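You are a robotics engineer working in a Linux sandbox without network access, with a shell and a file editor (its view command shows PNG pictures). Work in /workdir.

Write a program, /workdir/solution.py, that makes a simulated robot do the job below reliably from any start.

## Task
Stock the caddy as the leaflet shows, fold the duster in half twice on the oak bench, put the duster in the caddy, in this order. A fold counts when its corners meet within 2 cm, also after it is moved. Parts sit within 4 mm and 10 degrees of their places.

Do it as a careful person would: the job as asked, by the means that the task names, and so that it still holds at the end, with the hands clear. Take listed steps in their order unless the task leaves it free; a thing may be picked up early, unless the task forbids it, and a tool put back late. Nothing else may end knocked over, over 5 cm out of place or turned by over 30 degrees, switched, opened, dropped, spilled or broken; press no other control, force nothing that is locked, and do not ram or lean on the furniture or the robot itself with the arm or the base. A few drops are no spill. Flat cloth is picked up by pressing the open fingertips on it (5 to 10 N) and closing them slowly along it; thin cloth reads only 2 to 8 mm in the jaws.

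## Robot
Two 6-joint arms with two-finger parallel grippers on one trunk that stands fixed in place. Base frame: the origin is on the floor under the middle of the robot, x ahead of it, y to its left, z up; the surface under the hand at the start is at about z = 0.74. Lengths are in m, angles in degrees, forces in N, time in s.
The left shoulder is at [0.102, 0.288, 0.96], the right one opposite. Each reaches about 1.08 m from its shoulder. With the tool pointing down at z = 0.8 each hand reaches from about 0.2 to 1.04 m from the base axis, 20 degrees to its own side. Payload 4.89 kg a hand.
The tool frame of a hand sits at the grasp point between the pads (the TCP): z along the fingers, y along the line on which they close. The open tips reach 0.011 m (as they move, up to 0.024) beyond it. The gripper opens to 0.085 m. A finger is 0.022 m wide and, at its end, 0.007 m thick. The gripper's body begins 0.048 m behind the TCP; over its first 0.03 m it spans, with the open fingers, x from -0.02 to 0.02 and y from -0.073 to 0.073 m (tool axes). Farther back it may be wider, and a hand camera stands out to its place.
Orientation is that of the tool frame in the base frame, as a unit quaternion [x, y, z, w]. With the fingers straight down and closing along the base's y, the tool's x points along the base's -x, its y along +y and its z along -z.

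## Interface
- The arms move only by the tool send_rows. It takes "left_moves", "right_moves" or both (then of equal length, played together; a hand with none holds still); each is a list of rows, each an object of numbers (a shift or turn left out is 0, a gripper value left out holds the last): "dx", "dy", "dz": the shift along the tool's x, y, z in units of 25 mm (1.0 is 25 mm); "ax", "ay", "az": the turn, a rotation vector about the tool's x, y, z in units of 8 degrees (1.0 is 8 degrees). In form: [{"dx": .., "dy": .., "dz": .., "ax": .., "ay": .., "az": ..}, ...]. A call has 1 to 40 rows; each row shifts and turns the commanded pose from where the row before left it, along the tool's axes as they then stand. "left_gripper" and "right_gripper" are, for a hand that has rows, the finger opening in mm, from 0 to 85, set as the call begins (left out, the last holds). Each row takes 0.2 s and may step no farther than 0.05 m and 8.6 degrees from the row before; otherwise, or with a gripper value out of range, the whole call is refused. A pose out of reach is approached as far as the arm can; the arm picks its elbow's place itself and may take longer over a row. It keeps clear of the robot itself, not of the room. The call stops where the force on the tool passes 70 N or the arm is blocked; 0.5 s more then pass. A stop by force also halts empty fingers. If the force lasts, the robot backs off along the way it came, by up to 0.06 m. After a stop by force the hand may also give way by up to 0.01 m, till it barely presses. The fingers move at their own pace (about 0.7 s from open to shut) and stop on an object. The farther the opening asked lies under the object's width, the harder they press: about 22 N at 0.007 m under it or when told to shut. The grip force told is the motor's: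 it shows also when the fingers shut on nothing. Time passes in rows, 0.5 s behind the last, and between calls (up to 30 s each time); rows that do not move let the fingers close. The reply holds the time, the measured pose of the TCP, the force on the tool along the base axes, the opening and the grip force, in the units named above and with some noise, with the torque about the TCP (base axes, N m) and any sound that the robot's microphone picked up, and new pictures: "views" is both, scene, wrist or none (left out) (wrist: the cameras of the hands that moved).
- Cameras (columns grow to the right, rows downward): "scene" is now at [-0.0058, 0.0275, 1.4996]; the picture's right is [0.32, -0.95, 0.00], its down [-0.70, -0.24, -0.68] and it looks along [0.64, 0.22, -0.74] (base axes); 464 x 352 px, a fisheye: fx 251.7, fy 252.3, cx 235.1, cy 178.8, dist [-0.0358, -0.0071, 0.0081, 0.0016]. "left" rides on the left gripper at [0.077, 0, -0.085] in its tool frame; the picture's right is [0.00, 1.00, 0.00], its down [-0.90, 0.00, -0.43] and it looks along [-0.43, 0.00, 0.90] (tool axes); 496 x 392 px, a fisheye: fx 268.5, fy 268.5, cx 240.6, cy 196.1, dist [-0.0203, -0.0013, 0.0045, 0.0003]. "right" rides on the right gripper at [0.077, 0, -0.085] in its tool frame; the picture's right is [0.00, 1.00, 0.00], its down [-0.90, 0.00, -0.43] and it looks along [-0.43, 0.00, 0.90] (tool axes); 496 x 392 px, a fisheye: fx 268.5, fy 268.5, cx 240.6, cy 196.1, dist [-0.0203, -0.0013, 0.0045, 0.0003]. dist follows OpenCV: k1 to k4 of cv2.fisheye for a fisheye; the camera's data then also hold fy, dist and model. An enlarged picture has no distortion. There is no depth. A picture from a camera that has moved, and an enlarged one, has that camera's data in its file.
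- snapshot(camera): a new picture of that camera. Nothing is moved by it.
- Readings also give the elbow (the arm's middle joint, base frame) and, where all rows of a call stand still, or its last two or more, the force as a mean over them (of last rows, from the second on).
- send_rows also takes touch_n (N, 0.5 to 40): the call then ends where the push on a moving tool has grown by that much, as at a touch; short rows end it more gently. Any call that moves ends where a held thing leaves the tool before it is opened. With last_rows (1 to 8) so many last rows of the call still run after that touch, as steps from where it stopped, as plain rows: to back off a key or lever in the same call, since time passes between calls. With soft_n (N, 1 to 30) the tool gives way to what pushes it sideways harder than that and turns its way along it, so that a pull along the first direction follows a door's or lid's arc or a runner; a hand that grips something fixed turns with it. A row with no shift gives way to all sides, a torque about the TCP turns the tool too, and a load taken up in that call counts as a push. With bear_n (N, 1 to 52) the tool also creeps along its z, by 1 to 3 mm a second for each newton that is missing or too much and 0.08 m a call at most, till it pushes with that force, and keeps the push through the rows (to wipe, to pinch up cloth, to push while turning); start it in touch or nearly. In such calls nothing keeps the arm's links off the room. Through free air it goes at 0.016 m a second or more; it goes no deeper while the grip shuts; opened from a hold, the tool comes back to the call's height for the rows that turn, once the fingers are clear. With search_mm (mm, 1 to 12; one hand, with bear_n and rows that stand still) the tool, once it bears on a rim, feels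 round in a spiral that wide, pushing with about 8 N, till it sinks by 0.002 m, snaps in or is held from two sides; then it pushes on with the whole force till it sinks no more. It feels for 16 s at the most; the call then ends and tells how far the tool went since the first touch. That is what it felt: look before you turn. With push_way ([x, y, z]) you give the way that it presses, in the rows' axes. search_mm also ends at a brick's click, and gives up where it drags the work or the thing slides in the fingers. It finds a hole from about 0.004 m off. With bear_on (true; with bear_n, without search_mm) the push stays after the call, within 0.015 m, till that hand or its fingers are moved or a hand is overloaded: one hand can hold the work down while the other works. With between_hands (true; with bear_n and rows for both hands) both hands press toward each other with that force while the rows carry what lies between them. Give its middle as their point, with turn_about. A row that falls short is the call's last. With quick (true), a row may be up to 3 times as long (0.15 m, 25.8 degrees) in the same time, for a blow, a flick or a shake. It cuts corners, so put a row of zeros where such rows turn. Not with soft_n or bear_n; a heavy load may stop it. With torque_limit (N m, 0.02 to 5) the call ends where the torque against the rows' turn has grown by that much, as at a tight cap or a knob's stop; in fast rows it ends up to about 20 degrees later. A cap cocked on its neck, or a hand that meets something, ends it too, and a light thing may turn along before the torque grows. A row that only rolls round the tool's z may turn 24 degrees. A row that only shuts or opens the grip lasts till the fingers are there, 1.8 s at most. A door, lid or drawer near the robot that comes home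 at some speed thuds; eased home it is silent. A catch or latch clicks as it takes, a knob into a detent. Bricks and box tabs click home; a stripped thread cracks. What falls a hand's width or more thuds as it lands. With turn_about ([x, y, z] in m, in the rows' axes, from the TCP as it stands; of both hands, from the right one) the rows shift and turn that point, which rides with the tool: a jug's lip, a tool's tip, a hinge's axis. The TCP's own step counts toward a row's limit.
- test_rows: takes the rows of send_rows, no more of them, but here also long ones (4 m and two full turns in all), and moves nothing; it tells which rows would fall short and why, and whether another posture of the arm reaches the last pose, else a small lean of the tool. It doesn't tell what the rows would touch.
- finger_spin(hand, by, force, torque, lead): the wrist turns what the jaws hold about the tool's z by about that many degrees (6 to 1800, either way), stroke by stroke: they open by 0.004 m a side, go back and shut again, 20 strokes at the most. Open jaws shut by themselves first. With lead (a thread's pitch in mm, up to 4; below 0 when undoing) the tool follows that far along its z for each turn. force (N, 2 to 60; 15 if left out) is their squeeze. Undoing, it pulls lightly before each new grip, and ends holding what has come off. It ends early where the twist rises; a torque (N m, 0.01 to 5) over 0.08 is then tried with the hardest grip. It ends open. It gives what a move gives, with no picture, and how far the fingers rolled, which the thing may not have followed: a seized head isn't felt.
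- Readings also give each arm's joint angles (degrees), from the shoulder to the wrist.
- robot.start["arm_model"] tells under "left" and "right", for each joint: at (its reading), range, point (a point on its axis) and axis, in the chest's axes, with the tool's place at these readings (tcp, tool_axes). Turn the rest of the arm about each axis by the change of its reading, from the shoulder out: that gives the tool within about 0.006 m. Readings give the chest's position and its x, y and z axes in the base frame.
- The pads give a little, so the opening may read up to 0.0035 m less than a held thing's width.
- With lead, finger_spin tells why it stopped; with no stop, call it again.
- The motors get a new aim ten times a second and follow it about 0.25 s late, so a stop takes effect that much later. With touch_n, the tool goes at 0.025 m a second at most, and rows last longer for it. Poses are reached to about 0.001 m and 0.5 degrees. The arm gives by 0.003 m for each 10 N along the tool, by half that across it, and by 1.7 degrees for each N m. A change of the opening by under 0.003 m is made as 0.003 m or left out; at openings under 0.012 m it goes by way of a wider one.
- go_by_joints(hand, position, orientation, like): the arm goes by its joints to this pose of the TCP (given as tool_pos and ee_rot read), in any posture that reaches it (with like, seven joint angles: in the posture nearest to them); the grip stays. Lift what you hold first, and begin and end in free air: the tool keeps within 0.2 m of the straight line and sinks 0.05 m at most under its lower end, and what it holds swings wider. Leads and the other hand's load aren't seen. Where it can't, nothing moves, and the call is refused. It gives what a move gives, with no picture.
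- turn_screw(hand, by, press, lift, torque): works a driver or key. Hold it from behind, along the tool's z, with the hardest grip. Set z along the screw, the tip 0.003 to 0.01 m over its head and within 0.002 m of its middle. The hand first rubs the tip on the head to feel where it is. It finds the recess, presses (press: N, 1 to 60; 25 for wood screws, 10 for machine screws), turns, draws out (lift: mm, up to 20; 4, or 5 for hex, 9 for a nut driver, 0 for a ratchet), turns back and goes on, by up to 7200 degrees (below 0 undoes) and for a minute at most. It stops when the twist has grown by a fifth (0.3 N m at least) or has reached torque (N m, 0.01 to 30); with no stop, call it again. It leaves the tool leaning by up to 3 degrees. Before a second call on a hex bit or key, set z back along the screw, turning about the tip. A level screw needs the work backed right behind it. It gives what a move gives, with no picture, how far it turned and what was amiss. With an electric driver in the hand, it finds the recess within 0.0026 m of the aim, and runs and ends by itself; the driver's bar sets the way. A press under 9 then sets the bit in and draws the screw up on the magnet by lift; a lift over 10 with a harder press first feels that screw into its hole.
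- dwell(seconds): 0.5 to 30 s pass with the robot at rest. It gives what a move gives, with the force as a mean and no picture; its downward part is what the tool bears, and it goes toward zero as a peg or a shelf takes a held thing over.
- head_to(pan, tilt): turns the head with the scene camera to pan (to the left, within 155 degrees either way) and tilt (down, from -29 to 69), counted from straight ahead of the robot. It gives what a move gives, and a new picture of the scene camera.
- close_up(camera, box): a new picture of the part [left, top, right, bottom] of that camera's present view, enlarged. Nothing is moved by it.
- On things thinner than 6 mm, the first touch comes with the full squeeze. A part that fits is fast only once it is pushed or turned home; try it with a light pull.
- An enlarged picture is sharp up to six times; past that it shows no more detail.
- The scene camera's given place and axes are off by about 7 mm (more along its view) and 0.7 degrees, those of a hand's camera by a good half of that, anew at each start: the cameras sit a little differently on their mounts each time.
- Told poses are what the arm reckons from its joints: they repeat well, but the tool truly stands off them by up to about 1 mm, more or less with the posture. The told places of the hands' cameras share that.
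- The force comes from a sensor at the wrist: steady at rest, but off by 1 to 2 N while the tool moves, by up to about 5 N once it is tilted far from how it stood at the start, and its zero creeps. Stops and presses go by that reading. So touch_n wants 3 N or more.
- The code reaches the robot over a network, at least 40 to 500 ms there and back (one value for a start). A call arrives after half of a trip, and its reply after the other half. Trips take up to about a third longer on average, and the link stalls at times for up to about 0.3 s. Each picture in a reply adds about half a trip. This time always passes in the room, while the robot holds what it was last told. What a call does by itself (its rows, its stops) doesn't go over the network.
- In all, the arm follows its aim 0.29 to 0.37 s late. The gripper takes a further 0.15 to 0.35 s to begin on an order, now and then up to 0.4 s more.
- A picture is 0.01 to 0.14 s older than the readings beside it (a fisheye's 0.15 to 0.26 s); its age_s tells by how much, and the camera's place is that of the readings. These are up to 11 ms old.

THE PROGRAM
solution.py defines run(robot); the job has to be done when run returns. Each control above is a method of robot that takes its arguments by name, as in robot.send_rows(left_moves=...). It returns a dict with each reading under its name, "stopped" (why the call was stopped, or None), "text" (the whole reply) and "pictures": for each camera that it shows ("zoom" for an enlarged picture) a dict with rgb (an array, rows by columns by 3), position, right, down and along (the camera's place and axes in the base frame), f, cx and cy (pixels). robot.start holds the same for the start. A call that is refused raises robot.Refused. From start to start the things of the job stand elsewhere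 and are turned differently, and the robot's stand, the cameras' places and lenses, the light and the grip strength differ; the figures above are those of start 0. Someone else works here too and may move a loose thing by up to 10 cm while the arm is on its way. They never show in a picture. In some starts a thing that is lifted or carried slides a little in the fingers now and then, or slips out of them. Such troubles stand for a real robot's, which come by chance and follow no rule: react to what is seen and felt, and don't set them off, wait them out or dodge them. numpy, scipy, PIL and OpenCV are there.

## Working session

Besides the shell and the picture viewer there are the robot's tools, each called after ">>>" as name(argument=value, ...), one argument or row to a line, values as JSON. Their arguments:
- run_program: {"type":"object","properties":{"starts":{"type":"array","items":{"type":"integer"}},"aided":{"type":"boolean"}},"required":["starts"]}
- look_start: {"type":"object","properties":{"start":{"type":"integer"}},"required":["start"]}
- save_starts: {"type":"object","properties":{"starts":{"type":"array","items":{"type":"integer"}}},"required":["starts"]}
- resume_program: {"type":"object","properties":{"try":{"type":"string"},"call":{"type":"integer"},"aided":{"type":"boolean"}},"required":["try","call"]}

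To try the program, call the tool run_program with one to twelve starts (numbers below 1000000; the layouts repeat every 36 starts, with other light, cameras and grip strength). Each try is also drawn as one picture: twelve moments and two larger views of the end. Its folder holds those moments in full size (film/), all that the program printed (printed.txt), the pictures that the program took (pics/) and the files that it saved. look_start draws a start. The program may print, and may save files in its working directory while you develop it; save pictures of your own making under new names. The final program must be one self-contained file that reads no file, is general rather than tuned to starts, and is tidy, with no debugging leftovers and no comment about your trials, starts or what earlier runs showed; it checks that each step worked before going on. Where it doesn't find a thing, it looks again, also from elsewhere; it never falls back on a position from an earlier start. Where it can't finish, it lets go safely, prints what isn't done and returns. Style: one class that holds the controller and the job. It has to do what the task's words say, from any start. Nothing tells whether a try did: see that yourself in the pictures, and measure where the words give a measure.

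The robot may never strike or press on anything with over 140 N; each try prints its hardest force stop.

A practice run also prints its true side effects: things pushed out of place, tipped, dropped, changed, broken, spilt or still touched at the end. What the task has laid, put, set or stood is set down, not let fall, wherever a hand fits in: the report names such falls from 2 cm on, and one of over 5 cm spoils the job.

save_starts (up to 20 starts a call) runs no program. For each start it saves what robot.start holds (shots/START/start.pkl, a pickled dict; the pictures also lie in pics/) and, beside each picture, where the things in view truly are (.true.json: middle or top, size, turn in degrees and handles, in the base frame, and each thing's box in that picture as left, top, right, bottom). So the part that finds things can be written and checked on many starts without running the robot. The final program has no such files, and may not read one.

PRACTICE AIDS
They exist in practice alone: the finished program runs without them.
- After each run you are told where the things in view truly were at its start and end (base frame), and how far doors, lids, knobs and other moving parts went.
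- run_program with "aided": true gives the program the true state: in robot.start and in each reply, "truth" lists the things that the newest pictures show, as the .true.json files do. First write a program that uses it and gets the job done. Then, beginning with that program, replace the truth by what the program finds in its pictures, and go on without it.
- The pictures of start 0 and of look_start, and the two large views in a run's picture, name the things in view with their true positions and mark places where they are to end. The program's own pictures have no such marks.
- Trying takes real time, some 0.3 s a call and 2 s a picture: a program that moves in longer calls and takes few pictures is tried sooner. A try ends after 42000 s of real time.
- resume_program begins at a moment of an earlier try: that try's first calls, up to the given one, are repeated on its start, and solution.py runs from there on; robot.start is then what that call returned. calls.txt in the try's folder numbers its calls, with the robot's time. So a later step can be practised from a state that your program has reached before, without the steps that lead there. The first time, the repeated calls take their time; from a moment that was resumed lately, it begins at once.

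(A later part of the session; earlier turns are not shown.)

```bash
cd /workdir && cat src/e_cloth.py
```

```text
    # ---------------------------------------------------------------- handling the duster

    def survey(self, offset=(0.03, 0), half=(0.23, 0.28), distance=0.48, lift=0.001, hand=None):
        """The duster's outline and area, seen from above a point that is counted from the work place."""
        target = self.work + [*offset, lift]
        view = self.look(hand or self.nearer_hand(target), target, (*half, 0), distance)
        picture, grid = plan_view(view, target, half, target[2])
        return largest_outline(is_duster(picture), grid)

    def find_duster(self):
        """The duster's outline and area, at the work place or else anywhere on the bench."""
        for offset in ((0.03, 0), (0.03, -0.28), (0.03, 0.28), (0.15, -0.3), (0.15, 0.3)):
            outline, area = self.survey(offset)
            if area > 0.004:
                return outline, area
        raise Trouble("the duster is not to be seen")

    def measure(self, *where):
        """The four edges of the folded duster."""
        outline, area = self.survey(*where, hand="right")
        if area < 0.015:
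            raise Mishap("the duster does not lie where it was laid")
        return fit_quad(outline)

    def room_to_pinch(self, spot, yaw):
        fingers = [spot + direction(yaw + 90) * reach for reach in (-0.03, 0, 0.03)]
        things = [thing for thing in (self.board, rectangle(self.caddy, CADDY)) if thing is not None]
        clear = all(outside(thing, finger) > 0.018 for thing in things for finger in fingers)
        return clear and all(-0.01 < finger[0] - self.edge < 0.33 for finger in fingers)

    def approach(self, grips, height):
        """Legs that bring the hands down over grips, {hand: (spot, yaw)}."""
        legs = [{hand: self.raised(hand) for hand in grips}]
        if len(grips) == 2:
            apart = (grips["left"][0] - grips["right"][0]) * 0.15
            apart[1] = max(apart[1] + 0.04, 0.15 - 3 * apart[1])
            wide = {hand: spot + SIDE[hand] * apart for hand, (spot, _) in grips.items()}
            legs.append({hand: pose(at(wide[hand], TRAVEL_Z + 0.04), yaw) for hand, (_, yaw) in grips.items()})
        return legs + [{hand: pose(at(spot, z), yaw) for hand, (spot, yaw) in grips.items()}
                       for z in (TRAVEL_Z, height)]

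    def holding(self, hands=HANDS):
        return [hand for hand in hands if EMPTY < self.opening(hand) < 0.02]

    def pinch(self, grips, opening=50, force=7, come=True, floor=BENCH_Z):
        """Press the open fingertips on the cloth and close them along it; gives the hands that hold."""
        touch = floor + TIP - np.interp(opening, [45, 65], [0.001, 0.005])
        if not self.follow(self.approach(grips, touch + 0.012)[0 if come else -1:], grip=opening):
            return []
        self.follow(self.approach(grips, touch)[-1:], step=0.004, bear_n=force, rest=1)
        if max(self.place(hand)[2] for hand in grips) > touch + 0.014:
            return []
        for width in (25, 0) if opening <= 60 else (50, 35, 20, 0):
            self.wait(grips, 3, grip=width, bear_n=force)
        self.follow([{hand: shifted(self.pose(hand), dz=0.012) for hand in grips}], rest=1)
        return self.holding(grips)

    def grab(self, grips, inward):
        """Pinch, and try again a little farther in with a hand that got nothing."""
        held = self.pinch(grips)
        for bite in (0.008, 0.016):
            again = {hand: (spot + inward[hand] * bite, yaw) for hand, (spot, yaw) in grips.items()
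                     if hand not in held and np.linalg.norm(self.place(hand)[:2] - spot) < 0.02}
            if again:
                held += self.pinch(again, 65, come=False)
        loose = [hand for hand in grips if hand not in held]
        if loose:
            self.let_go(loose, np.zeros(2), 50)
        return held

    def tow(self, legs, **options):
        """Move hands that hold the duster, and make sure that they still do."""
        if not self.follow(legs, **options) or len(self.holding(legs[-1])) < len(legs[-1]):
            raise Mishap("the duster slipped or could not be carried")

    def let_go(self, hands, away, opening=28):
        """Open, draw the fingers off the cloth and make sure that none of it came along."""
        for _ in range(3):
            self.wait(hands, grip=opening)
            low = {hand: self.pose(hand) for hand in hands}
            self.follow([{hand: shifted(q, away * reach, rise) for hand, q in low.items()}
                         for reach, rise in ((0.012, 0.006), (0.015, 0.04), (0.015, 0.1))], step=0.03)
            self.wait(hands, 3, grip=0)
            hands = self.holding(hands)
            if not hands:
                return
            self.follow([{hand: shifted(low[hand], dz=0.02) for hand in hands}])
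            opening = 70

    def abreast(self, x, z, span, yaws, y=0.0, slew=0.0):
        """The hands of yaws side by side, about a point that is counted from the work place."""
        half = at(direction(90 + slew) * span / 2, 0)
        return {hand: pose(self.work + [x, y, z] + SIDE[hand] * half, yaw + slew) for hand, yaw in yaws.items()}

    def lifting(self, poses, x, height):
        """Legs that lift two grips and swing them side by side; also their span and their yaws there."""
        line = (poses["left"] - poses["right"])[:2]
        middle = (poses["left"] + poses["right"])[:2] / 2 - self.work[:2]
        span, slew = np.linalg.norm(line), wrap(heading(line) - 90)
        yaws = {hand: poses[hand][3] - slew for hand in HANDS}
        legs = [self.abreast(middle[0] * (1 - t) + x * t, z, span, yaws, middle[1] * (1 - t), slew * (1 - t))
                for t, z in ((0, 0.12), (1 / 3, 0.2), (2 / 3, max(0.2, height - 0.06)), (1, height))]
        return legs, span, yaws

    def pair_grips(self, left, right):
        """Grips at two spots, with the jaws closing across the line between them."""
        line = heading(right - left)
        swing = wrap(-90 - line) / 2
        return {hand: (spot, self.easy_yaw(hand, spot, line + swing) - swing)
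                for hand, spot in zip(HANDS, (left, right))}

    def trail_out(self, hand):
        """Let the duster hang from one hand and lay it out long across the bench."""
        self.park(OTHER[hand])
        yaw, side = self.pose(hand)[3], SIDE[hand]
        way = [(-0.07, 0.17, 0.47), (-0.07, 0.17, 0.41), (-0.06, 0.1, 0.36), (-0.03, -0.03, 0.2), (0, -0.155, 0.034)]
        self.move(hand, self.raised(hand, TRAVEL_Z + 0.03),
                  *[pose(self.work + [x, y * side, z], yaw) for x, y, z in way])
        self.let_go([hand], np.array([0, -side]))

    def draw_over_edge(self, span, yaws, low, end):
        """Lower the hanging cloth in front of the bench and draw it over the edge, which smooths it."""
        high = self.place("right")[2] - BENCH_Z
        self.tow([self.abreast(-0.2, z, span, yaws) for z in (high, low)], step=0.035)
        way = [(-0.15, 0.055 + (low - 0.09) / 2), (-0.09, 0.045), (end, 0.031)]
        self.tow([self.abreast(x, z, span, yaws) for x, z in way], step=0.025)

    def hang_and_lay(self):
        """Let the duster hang from both hands, pull its upper edge taut and lay it down."""
        legs, span, yaws = self.lifting({hand: self.pose(hand) for hand in HANDS}, -0.135, 0.37)
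        self.tow(legs, rest=1)
        if span < 0.32 and not self.follow([self.abreast(-0.135, 0.37, 0.33, yaws)], step=0.004, touch_n=3.5):
            span = np.linalg.norm(self.place("left") - self.place("right")) - 0.008
        else:
            span = max(span, 0.33)
        self.tow([self.abreast(-0.135, 0.37, span, yaws)], step=0.01)
        self.draw_over_edge(span, yaws, 0.14, 0.125)
        self.let_go(HANDS, np.array([1, 0]))

    def ranked_pairs(self, outline, area, tried):
        """Pairs of tips to hang the duster by, the most promising first; tried lists the last hangings."""
        tips, ranked = outline_tips(outline), []
        for i, one in enumerate(tips):
            for other in tips[:i]:
                line, middle = one.place - other.place, (one.place + other.place) / 2
                length = np.linalg.norm(line)
                if not 0.22 < length < 0.42:
                    continue
                off = np.abs((outline - one.place) @ [-line[1], line[0]]) / length
                bulge = min(off[other.index:one.index].max(), np.r_[off[:other.index], off[one.index:]].max())
                score = one.merit + other.merit
                if area < 0.042 and not tried:
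                    score = score / 2 + length / 0.03
                else:
                    score -= max(0, (0.305 if area > 0.07 else 0.28) - length) / 0.015
                    score -= max(0, length - 0.335) / 0.02 + min(bulge, 0.04) / 0.04 + 6 * middle[0]
                    score -= 4 * sum(abs(area - then) < 0.004 and np.linalg.norm(middle - there) < 0.04
                                     for then, there in tried)
                ranked.append((score, one, other))
        return [pair for _, *pair in sorted(ranked, key=lambda entry: -entry[0])]

    def take_two(self, outline, area, tried):
        """Pinch the best pair of tips that the hands can get at; None if there is none."""
        for pair in self.ranked_pairs(outline, area, tried)[:8]:
            pair.sort(key=lambda tip: -tip.place[1])
            for left, right in (pair, pair[::-1]):
                if left.place[1] - right.place[1] < -0.06:
                    continue
                for bite in (0.027, 0.04):
                    grips = self.pair_grips(*(tip.place + tip.inward * bite for tip in (left, right)))
                    if all(self.room_to_pinch(*grip) for grip in grips.values()):
                        legs = self.approach(grips, BENCH_Z + TIP)
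                        if self.reachable(legs + self.lifting(legs[-1], -0.135, 0.37)[0]):
                            tried.append((area, (left.place + right.place) / 2))
                            return self.grab(grips, {"left": left.inward, "right": right.inward})
                        break
        return None

    def take_one(self, outline, boldness):
        """Pinch the sharpest tip that a hand can get at."""
        tips = outline_tips(outline)
        tips.sort(key=lambda tip: tip.bend / 40 - np.linalg.norm(tip.place - outline.mean(0)) / 0.03
                  + tip.place[0] / 0.06 + boldness * self.dice.normal())
        first = self.nearer_hand(self.work)
        for bite in (0.027, 0.05):
            for tip in tips:
                spot = tip.place + tip.inward * bite
                for hand in (first, OTHER[first]):
                    grips = {hand: (spot, self.easy_yaw(hand, spot, heading(tip.inward)))}
                    if self.room_to_pinch(*grips[hand]):
                        self.park(OTHER[hand])
                        if self.reachable(self.approach(grips, BENCH_Z + TIP)):
                            return self.grab(grips, {hand: tip.inward})
        return []

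    def spread_out(self):
        """Hang the duster up and lay it down until it lies open; gives its edges."""
        tried = None
        for attempt in range(24):
            outline, area = self.find_duster()
            if area > 0.07:
                sheet = fit_quad(outline)
                self.debug("SHEET", sheet)
                if sheet.edges[0] > DUSTER - 0.008 and sheet.edges[2] > DUSTER - 0.017 and sheet.stray < 0.02:
                    return sheet
            held = None if tried is None or len(tried) > 4 else self.take_two(outline, area, tried)
            if held is None:
                held = self.take_one(outline, min(attempt / 8, 1))
            if len(held) == 2:
                self.hang_and_lay()
            elif held:
                self.trail_out(held[0])
                tried = []
        raise Trouble("the duster would not lie open")

    def first_fold(self, sheet):
        """Pinch the middles of the side hems, let the halves hang together and lay them down."""
        near_left, near_right, far_right, far_left = sheet.corners
        left = near_left + unit(far_left - near_left) * (DUSTER / 2 + 0.005)
        right = near_right + unit(far_right - near_right) * (DUSTER / 2 + 0.005)
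        inset = unit(right - left) * 0.02
        if len(self.pinch(self.pair_grips(left + inset, right - inset), self.wide)) < 2:
            raise Mishap("the hems were not caught")
        poses = {hand: self.pose(hand) for hand in HANDS}
        legs, span, yaws = self.lifting(poses, -0.1, 0.21)
        self.tow([{hand: shifted(q, dz=0.17) for hand, q in poses.items()}, legs[-1]], step=0.025, rest=2)
        self.debug("HANG")
        self.draw_over_edge(span, yaws, 0.09, 0.05)
        self.debug("LAID")
        self.let_go(HANDS, np.array([1, 0]), 20)
        return self.measure((-0.01, 0), (0.15, 0.21), 0.38, 0.003)

    def second_fold(self, strip):
        """Pinch the strip across its middle, let its halves hang together and trail them down toward the caddy."""
        near_left, near_right, far_right, far_left = strip.corners
        near, far = (near_left + near_right) / 2, (far_left + far_right) / 2
        yaw = heading(near_left + far_left - near_right - far_right) - 90
        inset = direction(yaw) * 0.022
        if len(self.pinch({"left": (near + inset, yaw), "right": (far - inset, yaw + 180)}, self.wide, 9)) < 2:
            raise Mishap("the strip was not caught")
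        poses = {hand: self.pose(hand) for hand in HANDS}
        span = np.linalg.norm(self.place("left") - self.place("right"))

        def in_line(y, z):
            return {hand: pose(self.work + [-0.03 - SIDE[hand] * span / 2, y, z], 90 - 90 * SIDE[hand])
                    for hand in HANDS}

        self.tow([{hand: shifted(q, dz=0.17) for hand, q in poses.items()}, in_line(0.13, 0.195)], step=0.025, rest=2)
        self.debug("HANG")
        way = [(0.13, 0.172), (0.07, 0.155), (0.0, 0.125), (-0.06, 0.08), (-0.12, 0.031)]
        self.tow([in_line(y, z) for y, z in way], step=0.02)
        self.debug("LAID")
        self.let_go(HANDS, np.array([0, -1]), 24)
        return self.measure((-0.03, -0.06), (0.14, 0.14), 0.32, 0.006)

    def stow(self, packet):
        """Turn the packet's folded edge up between the pads and draw it over the rim into the well."""
        hand = "right"
        _, near, far, _ = packet.corners
        yaw = heading(far - near)
        inward = direction(yaw + 90)
        grips = {hand: ((near + far) / 2 + inward * 0.008, yaw)}
        self.follow(self.approach(grips, BENCH_Z + TIP + 0.016), grip=42)
        self.follow(self.approach(grips, BENCH_Z + TIP)[-1:], step=0.004, bear_n=3, rest=1)
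        for width in (32, 22, 12, 0):
            self.move(hand, shifted(self.pose(hand), inward * 0.005), step=0.0026, bear_n=3, grip=width,
                      rest=0 if width else 2)
        held = self.pose(hand)
        if self.low:
            self.tow([{hand: shifted(held, dz=0.05)}], step=0.015)
            way = [(0.13, 0.075), (0.02, 0.075), (-0.052, 0.06), (-0.052, 0.042)]
        else:
            self.tow([{hand: shifted(held, inward * reach, rise)} for reach, rise in ((0.01, 0.05), (0.05, 0.17))],
                     step=0.02, rest=2)
            way = [(0.16, 0.196), (0.09, 0.156), (0.02, 0.116), (-0.052, 0.066), (-0.052, 0.042)]
        self.debug("HANG")
        self.tow([{hand: pose(at(placed(self.caddy, WELL + [0, y]), BENCH_Z + z), self.caddy[2])} for y, z in way],
                 step=0.015)
        self.let_go([hand], direction(self.caddy[2] - 90) * 0.3, 26)
        return self.measure(placed(self.caddy, WELL) - self.work[:2], (0.13, 0.14), 0.34, 0.012)
```

```bash
cd /workdir && cat src/a_head.py src/c_motion.py
```

```text
"""Stock the caddy, fold the duster twice on the bench and lay it in the caddy's well.

A pose is [x, y, z, yaw, lean_x, lean_y]: the TCP in the base frame (m), the turn of the
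downward tool about the vertical, and how far its wrist leans toward +x and +y (degrees).
"""
from itertools import product
from types import SimpleNamespace

import cv2
import numpy as np
from scipy.ndimage import gaussian_filter1d, grey_closing, map_coordinates, maximum_filter1d
from scipy.optimize import least_squares, minimize
from scipy.spatial.transform import Rotation

HANDS = ("left", "right")
OTHER = {"left": "right", "right": "left"}
SIDE = {"left": 1, "right": -1}
BASE_AXIS = {"left": np.array([0.06, 0.42]), "right": np.array([0.06, -0.42])}
TOOL_DOWN = Rotation.from_quat([0, 1, 0, 0])
CAMERA_PLACE = np.array([0.077, 0.0, -0.085])
CAMERA_AXES = np.array([[0, 1, 0], [-0.903, 0, -0.4297], [-0.4297, 0, 0.903]]).T

BENCH_Z = 0.74
TIP = 0.0255            # from the TCP to the shut fingertips
TRAVEL_Z = 0.90         # the fingertips clear everything that stands on the bench
DUSTER = 0.315          # side of the duster
EMPTY = 0.0012          # jaws that read less than this hold nothing


class Trouble(Exception):
    """A step that cannot be finished."""


class Mishap(Exception):
    """Something has gone wrong with the duster, so that it has to be spread out anew."""


def unit(v):
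    return np.asarray(v, float) / (np.linalg.norm(v) + 1e-12)


def heading(v):
    return np.degrees(np.arctan2(v[1], v[0]))


def direction(angle):
    return np.array([np.cos(np.radians(angle)), np.sin(np.radians(angle))])


def wrap(angle, middle=0.0, span=360.0):
    return (angle - middle + span / 2) % span - span / 2 + middle


def at(xy, z):
    return np.array([xy[0], xy[1], z], float)


def pose(place, yaw=0.0, lean=(0.0, 0.0)):
    return np.array([*place, yaw, *lean], float)


def shifted(q, xy=(0.0, 0.0), dz=0.0):
    return q + [xy[0], xy[1], dz, 0, 0, 0]


def rotation(q):
    lean = Rotation.from_rotvec([-q[5], q[4], 0], degrees=True)
    return lean * Rotation.from_euler("z", q[3], degrees=True) * TOOL_DOWN


def project(view, points):
    """Pixels of base-frame points."""
    p = (np.asarray(points, float) - view.place) @ view.axes
    if view.dist is None:
        return p[..., :2] / p[..., 2:] * view.focus + view.centre
    r = np.hypot(p[..., 0], p[..., 1]) + 1e-12
    t = np.arctan2(r, p[..., 2])
    bent = t * np.polyval([*view.dist[::-1], 1], t * t)
    return p[..., :2] * (bent / r)[..., None] * view.focus + view.centre


def plan_view(view, centre, half, z, grain=0.001):
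    """The picture laid onto a level plane, and the xy of each of its pixels."""
    ahead, across = (np.arange(h - grain / 2, -h, -grain) for h in half)
    grid = np.stack(np.broadcast_arrays(centre[0] + ahead[:, None], centre[1] + across, z), -1)
    pixels = project(view, grid).astype(np.float32)
    return cv2.remap(view.rgb, pixels[..., 0], pixels[..., 1], cv2.INTER_LINEAR), grid[..., :2]


def hues(rgb, blur=1.0):
    """Log ratios red/green and green/blue, and the log brightness."""
    level = np.log(cv2.GaussianBlur(rgb.astype(np.float32), (0, 0), blur) + 8)
    return level[..., 0] - level[..., 1], level[..., 1] - level[..., 2], level.mean(-1)


def is_duster(rgb):
    red, yellow, _ = hues(rgb)
    return (yellow > 0.56) & (red > 0.03) & (red < 0.4)


def is_board(rgb):
    red, yellow, _ = hues(rgb, 2)
    return (red < 0) & (yellow - red > 0.2)


def largest_outline(mask, grid, step=0.002):
    """Counter-clockwise outline of the largest patch, evenly spaced, and its area."""
    mask = cv2.morphologyEx(mask.astype(np.uint8), cv2.MORPH_CLOSE, np.ones((3, 3)))
    patches = cv2.findContours(mask, cv2.RETR_EXTERNAL, cv2.CHAIN_APPROX_NONE)[0]
    patch = max(patches, key=cv2.contourArea, default=())
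    if len(patch) < 20:
        return None, 0.0
    ring = grid[patch[:, 0, 1], patch[:, 0, 0]]
    area = np.sum(ring[:, 0] * np.roll(ring[:, 1], -1) - ring[:, 1] * np.roll(ring[:, 0], -1)) / 2
    ring = np.vstack([ring, ring[:1]])[::1 if area > 0 else -1]
    along = np.r_[0, np.cumsum(np.hypot(*np.diff(ring, axis=0).T))]
    stops = np.arange(0, along[-1], step)
    return np.c_[np.interp(stops, along, ring[:, 0]), np.interp(stops, along, ring[:, 1])], abs(area)


def fit_quad(outline):
    """Four straight edges through an outline; corners near-left, near-right, far-right, far-left."""
    turn = wrap(cv2.minAreaRect(np.float32(outline * 1000))[2], 0, 90)
    lines = []
    for normal in (direction(turn + a) for a in (180, 270, 0, 90)):
        tangent = np.array([-normal[1], normal[0]])
        u, v = outline @ tangent, outline @ normal
        edge = (np.abs(u - (u.max() + u.min()) / 2) < 0.38 * np.ptp(u)) & (v > (v.max() + v.min()) / 2)
        slope, offset = np.polyfit(u[edge], v[edge], 1)
        lines.append(np.r_[normal - slope * tangent, offset] / np.hypot(1, slope))
    lines = np.array(lines)
    corners = np.array([np.linalg.solve(lines[[i - 1, i], :2], lines[[i - 1, i], 2]) for i in range(4)])
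    return SimpleNamespace(
        corners=corners,
        edges=np.hypot(*(np.roll(corners, -1, 0) - corners).T),
        stray=np.abs((outline @ lines[:, :2].T - lines[:, 2]).max(1)).max(),
        gaps=np.array([np.hypot(*(outline - c).T).min() for c in corners]))


def outline_tips(outline):
    """Convex bends of an outline, each rated by how much it looks like a corner of the cloth."""
    ring = gaussian_filter1d(outline, 1, axis=0, mode="wrap")
    back, ahead = np.roll(ring, 12, 0) - ring, np.roll(ring, -12, 0) - ring
    bend = (heading(back.T) - heading(ahead.T)) % 360
    tips = []
    for i in np.nonzero((-bend == maximum_filter1d(-bend, 21, mode="wrap")) & (bend < 160))[0]:
        arms, waviness = [], 0.0
        for way in (-1, 1):
            arm = ring[(i + way * np.arange(3, 26)) % len(ring)]
            _, spread, axes = np.linalg.svd(arm - arm.mean(0))
            arms.append(axes[0] * np.sign(axes[0] @ (arm[-1] - arm[0])))
            waviness += spread[1] / np.sqrt(len(arm))
        angle = np.degrees(np.arccos(np.clip(arms[0] @ arms[1], -1, 1)))
        inward = unit(ring[(i + np.arange(-15, 16)) % len(ring)].mean(0) - ring[i])
        merit = -max(0, angle - 100) / 25 - max(0, 80 - angle) / 80 - min(waviness, 0.006) / 0.004
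        tips.append(SimpleNamespace(index=i, place=ring[i], inward=inward, bend=bend[i], merit=merit))
    return tips


def outside(polygon, point):
    """Distance of a point from a polygon, negative inside."""
    return -cv2.pointPolygonTest(np.float32(polygon * 1000), tuple(map(float, point * 1000)), True) / 1000


class Job:
    """The controller of the two arms and their cameras, and the job that it does."""

    def __init__(self, robot):
        self.robot = robot
        self.state = robot.start
        self.lens = {hand: robot.start["pictures"][hand] for hand in HANDS}
        self.mount = {hand: np.zeros(6) for hand in HANDS}
        self.dice = np.random.default_rng(0)
        self.edge = 0.35        # x of the bench's front edge, once it is seen
        self.work = None        # middle of the free stretch of bench between caddy and board
        self.caddy = None
        self.board = None
        self.heap = None
        self.seen = {}

    # ---------------------------------------------------------------- moving

    def call(self, control, **arguments):
        reply = getattr(self.robot, control)(**arguments)
        if "left_tool_pos" in reply:
            self.state = reply
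        return reply

    def place(self, hand):
        return np.array(self.state[hand + "_tool_pos"], float)

    def turn(self, hand):
        return Rotation.from_quat(self.state[hand + "_ee_rot"])

    def opening(self, hand):
        return self.state[hand + "_grip_width"]

    def pose(self, hand):
        """The hand's pose, with the yaw counted as far as the wrist has really turned."""
        up = self.turn(hand).apply([0, 0, -1])
        lean = unit(up[:2]) * np.degrees(np.arccos(np.clip(up[2], -1, 1)))
        upright = Rotation.from_rotvec([lean[1], -lean[0], 0], degrees=True) * self.turn(hand)
        joints = self.state[hand + "_joint angles"]
        yaw = wrap(heading(upright.apply([-1, 0, 0])), (joints[6] - joints[0]) * SIDE[hand])
        return pose(self.place(hand), yaw, lean)

    def raised(self, hand, z=TRAVEL_Z):
        now = self.pose(hand)
        return pose(at(now, z), now[3], now[4:] * (now[2] > z - 0.03)) if now[2] < z else now

    def easy_yaw(self, hand, place, yaw, span=180.0):
        """Of the equivalent yaws, the one nearest the middle of the wrist's range."""
        return wrap(yaw, heading(place[:2] - BASE_AXIS[hand]) + 12 * SIDE[hand], span)

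    def rows(self, legs, step, swing):
        """Rows that lead through legs, a list of {hand: pose}."""
        aim = {hand: self.pose(hand) for hand in legs[0]}
        rows = {hand: [] for hand in aim}
        for leg in legs:
            ways = {hand: leg[hand] - aim[hand] for hand in aim}
            count = max(max(np.linalg.norm(way[:3]) / step, (abs(way[3]) + np.hypot(*way[4:])) / swing)
                        for way in ways.values())
            count = max(1, int(np.ceil(count - 1e-6)))
            for hand, way in ways.items():
                for _ in range(count):
                    back = rotation(aim[hand]).inv()
                    aim[hand] = aim[hand] + way / count
                    shift = back.apply(way[:3] / count) / 0.025
                    twist = (back * rotation(aim[hand])).as_rotvec(degrees=True) / 8
                    rows[hand].append(dict(zip(("dx", "dy", "dz", "ax", "ay", "az"), map(float, [*shift, *twist]))))
        return rows

    def follow(self, legs, step=0.045, grip=None, rest=0, **options):
        """Move the hands through legs; tells whether they got there."""
        rows = {hand: part + [{"dx": 0.0}] * rest for hand, part in self.rows(legs, step, 8.4).items()}
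        for first in range(0, len(rows[next(iter(rows))]), 40):
            moves = {hand + "_moves": part[first:first + 40] for hand, part in rows.items()}
            if grip is not None:
                moves.update({hand + "_gripper": float(grip) for hand in rows})
            if self.call("send_rows", **moves, **options)["stopped"]:
                return False
        return all(np.linalg.norm(self.place(hand) - q[:3]) < 0.006 for hand, q in legs[-1].items())

    def move(self, hand, *poses, **options):
        return self.follow([{hand: q} for q in poses], **options)

    def wait(self, hands, rows=2, **options):
        return self.follow([{hand: self.pose(hand) for hand in hands}], rest=rows - 1, **options)

    def reachable(self, legs):
        rows = self.rows(legs, 0.2, 45)
        try:
            reply = self.call("test_rows", **{hand + "_moves": part for hand, part in rows.items()})
        except self.robot.Refused:
            return False
        return "hand would fall short" not in reply["text"]

    def route(self, hand, goal, height=TRAVEL_Z):
        """Poses that lead up, across and down to a goal, and keep back from the leaflet on the way."""
        start, end = self.raised(hand, height), shifted(goal, dz=max(0.0, height - goal[2]))
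        far = self.edge + 0.29 if abs(end[1] - start[1]) > 0.15 else np.inf
        return [start, *[shifted(q, (far - q[0], 0)) for q in (start, end) if q[0] > far], end, goal]

    def park(self, *hands, grip=None):
        """Take hands up and out to their own sides."""
        for hand in hands:
            goal = pose([0.42, 0.55 * SIDE[hand], BENCH_Z + 0.28])
            if np.linalg.norm(self.place(hand) - goal[:3]) > 0.02:
                self.move(hand, *self.route(hand, goal), grip=grip)
            if np.linalg.norm(self.place(hand) - goal[:3]) > 0.08:
                self.untangle(hand, goal)

    def untangle(self, hand, goal):
        """Bring an arm that straight moves leave stuck back to the posture that it began in."""
        try:
            self.call("go_by_joints", hand=hand, position=goal[:3].tolist(), orientation=rotation(goal).as_quat().tolist(),
                      like=list(self.robot.start[hand + "_joint angles"]))
        except self.robot.Refused:
            raise Trouble(f"the {hand} arm is stuck") from None

    # ---------------------------------------------------------------- seeing

    def view(self, hand, picture):
        """A picture with its camera, put right by what is known of the camera's mount."""
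        return remounted(SimpleNamespace(
            rgb=picture["rgb"], dist=picture.get("dist"), place=np.array(picture["position"]),
            axes=Rotation.from_matrix(np.c_[picture["right"], picture["down"], picture["along"]]).as_matrix(),
            focus=np.array([picture["f"], picture.get("fy", picture["f"])]),
            centre=np.array([picture["cx"], picture["cy"]])), self.mount[hand])

    def enlarge(self, hand, target, half):
        """An enlarged picture from a hand's camera that takes in a box about the target."""
        turn = self.turn(hand)
        right, down, along = (turn.as_matrix() @ CAMERA_AXES).T
        whole = self.view(hand, dict(self.lens[hand], position=self.place(hand) + turn.apply(CAMERA_PLACE),
                                     right=right, down=down, along=along))
        pixels = project(whole, target + (np.indices((3, 3, 3)).reshape(3, -1).T - 1) * half)
        size = np.array(whole.rgb.shape[1::-1])
        low = np.clip(pixels.min(0), 0, size - 40)
        high = np.clip(pixels.max(0), low + 40, size)
        reply = self.call("close_up", camera=hand, box=[int(v) for v in (*low, *high)])
        view = self.view(hand, reply["pictures"]["zoom"])
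        view.scale = view.focus[0] / ((target - view.place) @ view.axes[:, 2])
        return view

    def look(self, hand, target, half, distance, slant=(0, 0), yaw=0.0, grip=0):
        """Bring the hand's camera that far over the target, slanting toward +x and +y, and take a picture."""
        goal = pose(target, yaw, slant + 8.5 * direction(yaw))
        goal[:3] -= rotation(goal).apply(CAMERA_PLACE + distance * unit([-0.15, 0, 1]))
        self.park(OTHER[hand])
        self.move(hand, *self.route(hand, goal), grip=grip, rest=2)
        return self.enlarge(hand, target, half)

    def nearer_hand(self, place):
        return min(HANDS, key=lambda hand: np.linalg.norm(place[:2] - BASE_AXIS[hand]))
```

```bash
cd /workdir && cat src/d_1bearings.py src/d_2stock.py
```

```text
    # ---------------------------------------------------------------- taking one's bearings

    def find_caddy(self, grip=0):
        """Look where the caddy was, and then elsewhere; gives the view that shows it."""
        places = [((0.58, -0.25), 0.26, 0.58), ((0.55, 0.0), 0.26, 0.58), ((0.5, -0.45), 0.26, 0.58)]
        if self.caddy is not None:
            places.insert(0, (self.caddy[:2], 0.16, 0.42))
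        for centre, half, distance in places:
            view = self.look("right", at(centre, CADDY_Z), (half, half * 1.2, 0.02), distance, (-20, 0), grip=grip)
            frame, score = match_caddy(view, np.array(centre), (half + 0.12, half + 0.16))
            if score > 0.37:
                self.caddy = frame
                return view
        raise Trouble("the caddy is not to be seen")

    def calibrate(self, hand):
        """Find how the hand's camera sits on its mount, from several views of the empty holes."""
        self.mount[hand] = np.zeros(6)
        toward = heading(placed(self.caddy, HOLES[1]) - BASE_AXIS[hand])
        slant = -direction(toward) * (12 if hand == "right" else 33)
        guess, sights = np.r_[np.zeros(6), self.caddy], []
        doubt = np.array([0.004, 0.004, 0.007, 0.007, 0.007, 0.007, 0.02, 0.02, 5])

        def misfit(p):
            holes = placed(p[6:], HOLES)
            off = [(project(remounted(view, p[:6]), at(holes[i], HOLE_Z)) - pixel) / view.scale
                   for view, i, pixel in sights]
            return np.r_[np.ravel(off) / 0.0002, (p - np.r_[np.zeros(6), self.caddy]) / doubt]

        for distance, yaw in ((0.4, 0), (0.22, 0), (0.29, 65), (0.29, -85)):
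            row = at(placed(guess[6:], HOLES.mean(0)), HOLE_Z)
            view = self.look(hand, row, (0.04, 0.115, 0), distance, slant, yaw)
            better = remounted(view, guess[:6])
            for i, hole in enumerate(placed(guess[6:], HOLES)):
                found = fit_hole(better, hole, HOLE_RADII[i])
                if found is not None:
                    sights.append((view, i, project(better, at(found, HOLE_Z))))
            fit = least_squares(misfit, guess, x_scale=doubt, loss="soft_l1", f_scale=2)
            guess = fit.x
        if len(sights) < 11 or np.std(fit.fun[:-9]) > 3:
            return False
        self.mount[hand], self.caddy = guess[:6], guess[6:]
        return True

    def map_bench(self):
        """Find the bench's front edge, the board, the duster and the free stretch in between."""
        centre = self.caddy[:2] + [-0.02, 0.4]
        views = [self.look("left", at(centre, BENCH_Z), (0.22, 0.34, 0), 0.56, slant) for slant in ((-16, 0), (0, 0))]
        self.edge = front_edge(views, centre - [0.16, 0.06])
        picture, grid = plan_view(views[1], centre, (0.26, 0.4), BENCH_Z + 0.009, 0.002)
        self.heap = largest_outline(is_duster(picture), grid)[0]
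        board, area = largest_outline(is_board(picture), grid)
        self.board = cv2.boxPoints(cv2.minAreaRect(np.float32(board * 1000))) / 1000 if area > 0.01 else None
        right = rectangle(self.caddy, CADDY)[:, 1].max()
        left = right + 0.46 if self.board is None else self.board[:, 1].min()
        self.work = np.array([self.edge + 0.168, (left + right) / 2, BENCH_Z])

    def take_bearings(self):
        for hand in ("right", "left"):
            for attempt in range(3):
                if self.caddy is None or attempt:
                    self.find_caddy()
                if self.calibrate(hand):
                    break
        self.map_bench()

    # ---------------------------------------------------------------- stocking the caddy

    def weigh(self, view, parts):
        """Give a view its colour evidence, less what the holes and the other parts account for."""
        view.evidence = colour_evidence(view, view.scale)
        for hole, radius in zip(placed(self.caddy, HOLES), HOLE_RADII):
            rim = project(view, [at(hole + direction(a) * (radius + 0.005), HOLE_Z) for a in range(0, 360, 30)])
            cv2.fillConvexPoly(view.evidence[COLOURS.index("dark")], np.int32(rim), -0.3)
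        for other in PARTS:
            if other not in parts and other.name in self.seen:
                rows, columns, _ = drawing(view, other, self.seen[other.name].foot, self.seen[other.name].axis)
                view.evidence[:, rows, columns] = np.minimum(view.evidence[:, rows, columns], -0.3)
        return view

    def scan(self, hand, centre, half, parts):
        """Look at a patch of the bench from two sides and note where it shows any of the parts."""
        target, distance = at(centre, BENCH_Z + 0.035), max(0.42, 2.3 * half)
        views = [self.weigh(self.look(hand, target, (half, half, 0.02), distance, (-14, slant)), parts)
                 for slant in (20, -20)]
        found = []
        for part in parts:
            fit = locate_part(views, part)
            clear = fit and fit.quality.min() > 0.1 and fit.quality.mean() > 0.3 and fit.total > 30000 * part.width
            if clear and -0.01 < fit.middle[2] - BENCH_Z < 0.1:
                self.seen[part.name] = fit
                found.append(part.name)
        return found

    def find_part(self, part):
        """Look closely where the part was last, and then over one stretch of the bench after another."""
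        stretches = self.work[:2] + np.array([(0.02, 0.28), (0.02, 0), (0.02, -0.3), (0.2, 0.3), (0.2, -0.3)])
        if part.name in self.seen:
            stretches = sorted(stretches, key=lambda centre: np.linalg.norm(centre - self.seen[part.name].middle[:2]))
        for stretch in [None, *stretches, *(np.array(stretches) - [0.08, 0.06])]:
            if stretch is not None:
                self.scan(self.nearer_hand(stretch), stretch, 0.22, [p for p in PARTS if p.name not in self.seen])
            for _ in range(3):
                if part.name in self.seen:
                    centre = self.seen.pop(part.name).middle[:2]
                    found = self.scan(self.hands_for(centre, 0.72)[0], centre, 0.08, [part])
                    if found and np.linalg.norm(self.seen[part.name].middle[:2] - centre) < 0.025:
                        return self.seen[part.name]
            self.seen.pop(part.name, None)
        raise Trouble(f"the {part.name} is not to be seen")

    def hands_for(self, place, reach=0.86):
        near = [hand for hand in ("right", "left") if np.linalg.norm(place[:2] - BASE_AXIS[hand]) < reach]
        return near or [self.nearer_hand(place)]

    def things(self, part):
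        """Balls that fill the caddy's walls, the duster and all the parts but this one."""
        corners = rectangle(self.caddy, CADDY - 0.008)
        tops = [point for i in range(4) for point in np.linspace(corners[i - 1], corners[i], 25)]
        tops += list(placed(self.caddy, [[x, y] for x in (0.076, 0.102) for y in np.linspace(-0.1, 0.1, 17)]))
        things = [[*point, CADDY_Z - 0.006, 0.004] for point in tops]
        for other in PARTS:
            if other is not part and other.name in self.seen:
                things += balls(other, self.seen[other.name].foot, self.seen[other.name].axis)
        if self.heap is not None:
            things += [[*(point + (self.heap.mean(0) - point) * inward), BENCH_Z + z, 0.018]
                       for point in self.heap[::12] for inward, z in ((0.2, 0.008), (0.5, 0.036), (0.8, 0.046))]
        return np.array(things)

    def clearance(self, goal, part):
        """How far a hand at the goal, opened for the part, stays from the other things."""
        hand, things = np.array(hand_balls(part, 0.008)), self.things(part)
        centres = goal[:3] + rotation(goal).apply(hand[:, :3])
        return (np.linalg.norm(centres[:, None] - things[:, :3], axis=-1) - hand[:, 3:] - things[:, 3]).min()

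    @staticmethod
    def held_at(hold, foot, tilt, yaw):
        """The hand's pose that puts a held part's foot there, its top tilted toward the yaw's direction."""
        goal = pose(foot, yaw, (tilt - hold.angle) * direction(yaw))
        goal[:3] -= rotation(goal).apply(hold.foot)
        return goal

    @staticmethod
    def backed(goal, distance):
        return np.r_[goal[:3] - distance * rotation(goal).apply(UP), goal[3:]]

    def roomiest(self, hold, part, foot):
        """The hand's poses for an upright part, best first."""
        middle = self.easy_yaw(hold.hand, foot, 0, 1)
        goals = [self.held_at(hold, foot, 0, middle + turn) for turn in range(-105, 106, 15)]
        return sorted(goals, key=lambda goal: abs(goal[3] - middle) / 30000 - min(self.clearance(goal, part), 0.025))

    def grips(self, part, fit):
        """Ways to take hold of a part, as (hold, pose), best first."""
        hands = self.hands_for(fit.middle)
        if fit.axis[2] > 0.95:
            for hand in hands:
                hold = make_hold(hand, 0.05, 0.0, 0.0)
                yield from ((hold, goal) for goal in self.roomiest(hold, part, fit.foot)[:2])
            return
        tilt, pointing, height = fit.tilt, heading(fit.axis), part.width / 2
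        lift = fit.middle[2] - BENCH_Z - height
        foot = fit.foot - UP * lift * (lift < 0.005)
        for pitch in ([tilt - 40] if 40 < tilt < 97 else []) + [0.0]:
            lean = np.radians(pitch)
            depth = max(0.006, TIP - (height - 0.002 - 0.011 * np.sin(lean)) / np.cos(lean))
            for hand in hands:
                options = []
                for way in (1,) if pitch else (1, -1):
                    hold = make_hold(hand, MIDDLE, depth, way * tilt - pitch)
                    yaw = self.easy_yaw(hand, fit.foot, pointing + 90 - 90 * way, 360)
                    options.append((hold, self.held_at(hold, foot, way * tilt, yaw)))
                options.sort(key=lambda option: abs(option[1][3]) / 30000 - min(self.clearance(option[1], part), 0.02))
                for hold, goal in options:
                    reach = max(goal[0], self.backed(goal, 0.25)[0]) - self.edge
                    if not pitch or (self.clearance(goal, part) > 0.004 and reach < 0.27):
                        yield hold, goal

    def in_reach(self, hand, goal):
        """Whether the hand gets to a pose and can back away from it."""
        back = self.backed(goal, 0.1)
        return self.reachable([{hand: q} for q in self.route(hand, goal) + [back, pose(at(back, 0.93), back[3])]])

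    def holds(self, hand, part):
        return -0.0112 < self.opening(hand) - part.width < 0.005

    def pick(self, part, fit, check):
        """Take the part where it was seen, if it is still there; gives how it is held."""
        for hold, goal in self.grips(part, fit):
            hand = hold.hand
            self.park(OTHER[hand])
            if self.in_reach(hand, goal):
                break
        else:
            raise Trouble(f"the {part.name} is out of reach")
        shifts = [direction(goal[3] + 90) * reach for reach in np.linspace(-0.018, 0.018, 13) * (abs(hold.angle) > 45)]
        aside = max(shifts, key=lambda xy: min(self.clearance(shifted(goal, xy), part), 0) - np.linalg.norm(xy) / 5)
        goal = shifted(goal, aside)
        if not self.move(hand, *self.route(hand, self.backed(goal, 0.07)), grip=part.width * 1000 + 18, rest=1):
            return None
        if check:
            view = self.weigh(self.enlarge(hand, fit.middle, (0.06, 0.06, 0.03)), [part])
            total, area = agreement(view, part, fit.foot, fit.axis)
            if total < 0.5 * fit.quality.min() * area:
                return None
        self.move(hand, goal, step=0.003, touch_n=4)
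        if np.linalg.norm(aside) > 0.008 and self.place(hand)[2] > goal[2] + 0.005:
            # One finger has landed on the part, which lies against a wall: roll it clear.
            self.move(hand, shifted(self.pose(hand), 0.018 * unit(aside)), step=0.002, bear_n=3, rest=6)
        short = (goal[:3] - self.place(hand)) @ rotation(goal).apply(UP)
        if short < 0.012:
            self.wait([hand], 4, grip=part.width * 1000 - 12)
            if self.holds(hand, part):
                hold.foot[2] += short
                return hold
        self.release(hand, part)
        return None

    def release(self, hand, part):
        self.wait([hand], 3, grip=part.width * 1000 + 14)
        self.move(hand, self.backed(self.pose(hand), 0.075), step=0.025)

    def low_way(self, hold, part, goal):
        """Poses that take the held part to a goal close over the bench, round or over what stands in between."""
        load = np.array(hand_balls(part, 0) + balls(part, hold.foot, hold.axis))
        things, ends = self.things(part), np.array([self.pose(hold.hand), goal])
        ends[:, 4] = [q[4:] @ direction(q[3]) for q in ends]
        near = ends.copy()
        near[:, 0] = np.clip(near[:, 0], self.edge + 0.06, self.edge + 0.27)
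        ways = []
        across = unit(np.cross(near[1, :3] - near[0, :3], UP)[:2])
        for share, aside in product((0.1, 0.5, 0.9), np.arange(-0.12, 0.13, 0.04)):
            middle = shifted(near[0] + share * (near[1] - near[0]), across * aside)
            middle[0] = np.clip(middle[0], self.edge + 0.06, self.edge + 0.27)
            stops = [ends[0], near[0], middle, near[1], ends[1]]
            way = [pose(q[:3], q[3], q[4] * direction(q[3])) for a, b in zip(stops, stops[1:])
                   for q in np.linspace(a, b, 1 + int(np.ceil(np.max(np.abs(b - a)[:5] / [0.011, 0.011, 1, 8, 8]))))[1:]]
            way = np.array([self.pose(hold.hand), *way])
            way[:, 2] = maximum_filter1d([lowest_z(q, load, things) for q in way], 3)
            cost = np.sum(way[:, 2] - BENCH_Z - 0.04 + 0.5 * np.maximum(0, self.edge + 0.12 - way[:, 0]))
            ways.append((cost, way))
        way = min(ways, key=lambda entry: entry[0])[1]
        way[:2, 2] = np.maximum(way[:2, 2], ends[0, 2] + 0.008)
        way[-2:, 2] = np.maximum(way[-2:, 2], goal[2])
        way[:, 2] = grey_closing(way[:, 2], 5)
        return [*way, goal]

    def carry(self, hold, part, goal):
        """Bring the held part to a pose, stretch by stretch; tells whether it got there, held as before."""
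        way = self.low_way(hold, part, goal)
        for stretch in np.array_split(way, (len(way) + 2) // 3):
            self.move(hold.hand, *stretch, step=0.016, rest=1)
            if not self.keeps(hold, part) or self.has_slid(hold, part):
                return False
        return True

    def has_slid(self, hold, part):
        """Look whether the part has slid or swung in the jaws, and if so note how it sits now."""
        place, turn = self.place(hold.hand), self.turn(hold.hand)
        middle = place + turn.apply(hold.foot + 0.03 * hold.axis)
        view = self.weigh(self.enlarge(hold.hand, middle, np.full(3, 0.04)), [part])
        seats = []
        for slide, swing in product(np.arange(0, 0.04, 0.004), range(-32, 33, 8)):
            spin = Rotation.from_euler("y", swing, degrees=True)
            foot, axis = spin.apply(hold.foot + turn.inv().apply(-slide * UP)), spin.apply(hold.axis)
            total, area = agreement(view, part, place + turn.apply(foot), turn.apply(axis))
            same = slide < 0.006 and not swing
            if same or place[2] + turn.apply(foot)[2] > BENCH_Z - 0.005:
                seats.append((total, same, dict(foot=foot, axis=axis, angle=hold.angle + swing)))
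        best, _, seat = max(seats, key=lambda entry: entry[0])
        steady = max(total for total, same, _ in seats if same)
        area = agreement(view, part, place + turn.apply(hold.foot), turn.apply(hold.axis))[1]
        self.debug('INHAND', hold, seat, best, steady, area)
        if best < max(steady + 0.14 * area, 0.25 * area):
            return False
        vars(hold).update(seat)
        return True

    def keeps(self, hold, part):
        """Whether the part is still held; if not, it is to be looked for under the hand."""
        if self.state["stopped"]:
            self.wait([hold.hand], 3)
        if self.holds(hold.hand, part):
            return True
        self.note(part, at(self.place(hold.hand), BENCH_Z), UP)
        self.release(hold.hand, part)
        return False

    def note(self, part, foot, axis):
        self.seen[part.name] = SimpleNamespace(foot=foot, axis=axis, middle=foot + MIDDLE * axis)

    def relay_place(self, part):
        """A free spot on the bench that both hands reach."""
        things = [thing for thing in (self.heap, self.board, rectangle(self.caddy, CADDY)) if thing is not None]
        others = [fit.middle for name, fit in self.seen.items() if name != part.name]

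        def merit(spot):
            room = min([outside(thing, spot) for thing in things] + [np.linalg.norm(spot - o[:2]) - 0.045 for o in others])
            reach = max(np.linalg.norm(spot - axis) for axis in BASE_AXIS.values())
            return min(room, 0.065) + 0.4 * min(spot[0] - self.edge, 0.12) - max(0, reach - 0.8) - 0.01 * abs(spot[1] - self.work[1])

        return max((np.array([self.edge + x, self.work[1] + y]) for x in np.arange(0.06, 0.21, 0.01)
                    for y in np.arange(-0.2, 0.21, 0.01)), key=merit)

    def set_down(self, hold, part, attempt):
        """Stand the held part on the relay spot or, if it is held crosswise, lay it there."""
        hand, spot = hold.hand, at(self.relay_place(part), BENCH_Z)
        for _ in range(5):
            if abs(hold.angle) < 60:
                foot, axis, goals = spot, UP, self.roomiest(hold, part, spot)
            else:
                pointing, way = (-115, 110, -80)[attempt % 3], np.sign(hold.angle)
                axis = at(direction(pointing), 0)
                foot = spot - MIDDLE * axis + UP * part.width / 2
                yaw = self.easy_yaw(hand, foot, pointing + 90 - 90 * way, 360)
                goals = [self.held_at(hold, foot, way * (part.rest - 1), yaw)]
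            goal = next((goal for goal in goals if self.in_reach(hand, goal)), goals[0])
            if self.carry(hold, part, shifted(goal, dz=0.018)):
                break
            if not self.keeps(hold, part):
                return
        self.move(hand, shifted(self.pose(hand), dz=goal[2] - 0.025 - self.place(hand)[2]), step=0.003, touch_n=3)
        self.note(part, foot, axis)
        self.release(hand, part)

    def insert(self, hold, part):
        """Bring the held part up to its hole, look at that, and feel it in; tells whether the hand is rid of it."""
        hand, expected = hold.hand, placed(self.caddy, HOLES[part.hole])
        seats = self.roomiest(hold, part, at(expected, CADDY_Z - HOLE_DEPTH))
        seat = next(seat for seat in seats if 45 < abs(seat[3] - self.caddy[2]) < 100)
        if not self.carry(hold, part, shifted(seat, -0.07 * direction(self.caddy[2]), HOLE_DEPTH + 0.018)):
            return not self.keeps(hold, part)
        hole = fit_hole(self.enlarge(hand, at(expected, HOLE_Z), (0.04, 0.04, 0)), expected, HOLE_RADII[part.hole])
        self.debug('HOLE', None if hole is None else (hole - expected).round(4))
        if hole is None or np.linalg.norm(hole - expected) > 0.006:
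            return False
        seat = shifted(seat, hole - expected)
        if not self.carry(hold, part, shifted(seat, dz=HOLE_DEPTH + 0.016)):
            return not self.keeps(hold, part)
        for search in ({}, {}, {"search_mm": 4}):
            if not self.keeps(hold, part):
                return True
            if search:
                self.wait([hand], 3, bear_n=10, **search)
            else:
                self.move(hand, shifted(seat, dz=-0.004), step=0.003, touch_n=10)
            self.debug('TOUCH', round(self.place(hand)[2] - seat[2], 4), self.state[hand + '_wrist_force'], seat[3])
            if self.place(hand)[2] < seat[2] + 0.007:
                self.note(part, at(hole, CADDY_Z - HOLE_DEPTH), UP)
                self.release(hand, part)
                return True
        self.move(hand, shifted(self.pose(hand), dz=0.02), step=0.01)
        return not self.keeps(hold, part)

    def missing_parts(self):
        """Look at the caddy; gives the parts that do not stand in their holes."""
        view = self.find_caddy()
        view.evidence = colour_evidence(view, view.scale)
        missing = []
        for part in PARTS:
            hole = placed(self.caddy, HOLES[part.hole])
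            visible = SimpleNamespace(**dict(vars(part), heights=np.maximum(part.heights, HOLE_DEPTH)))
            feet = [at(hole + [x, y], CADDY_Z - HOLE_DEPTH) for x in (-0.003, 0, 0.003) for y in (-0.003, 0, 0.003)]
            total, area = max((agreement(view, visible, foot, UP) for foot in feet), key=lambda sums: sums[0])
            self.debug('seated', part.name, round(total / area, 2))
            if total > 0.1 * area:
                self.note(part, feet[4], UP)
            else:
                missing.append(part)
        return missing

    def stock_part(self, part):
        """Pass the part on, from wherever it is, until the right hand has tried it in its hole."""
        last = None
        for attempt in range(10):
            fit = self.find_part(part)
            moved = last is None or np.linalg.norm(fit.foot - last.foot) > 0.004
            last, hold = fit, self.pick(part, fit, moved)
            if hold is None:
                continue
            ready = hold.hand == "right" and hold.angle == 0
            if ready and self.insert(hold, part):
                return
            self.set_down(hold, part, attempt)
            if ready:
                return
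        raise Trouble(f"the {part.name} could not be brought to its hole")

    def stock(self):
        missing = PARTS
        for _ in range(16):
            self.stock_part(missing[0])
            missing = self.missing_parts()
            if not missing:
                return
        raise Trouble("the parts would not stay in their holes")
```

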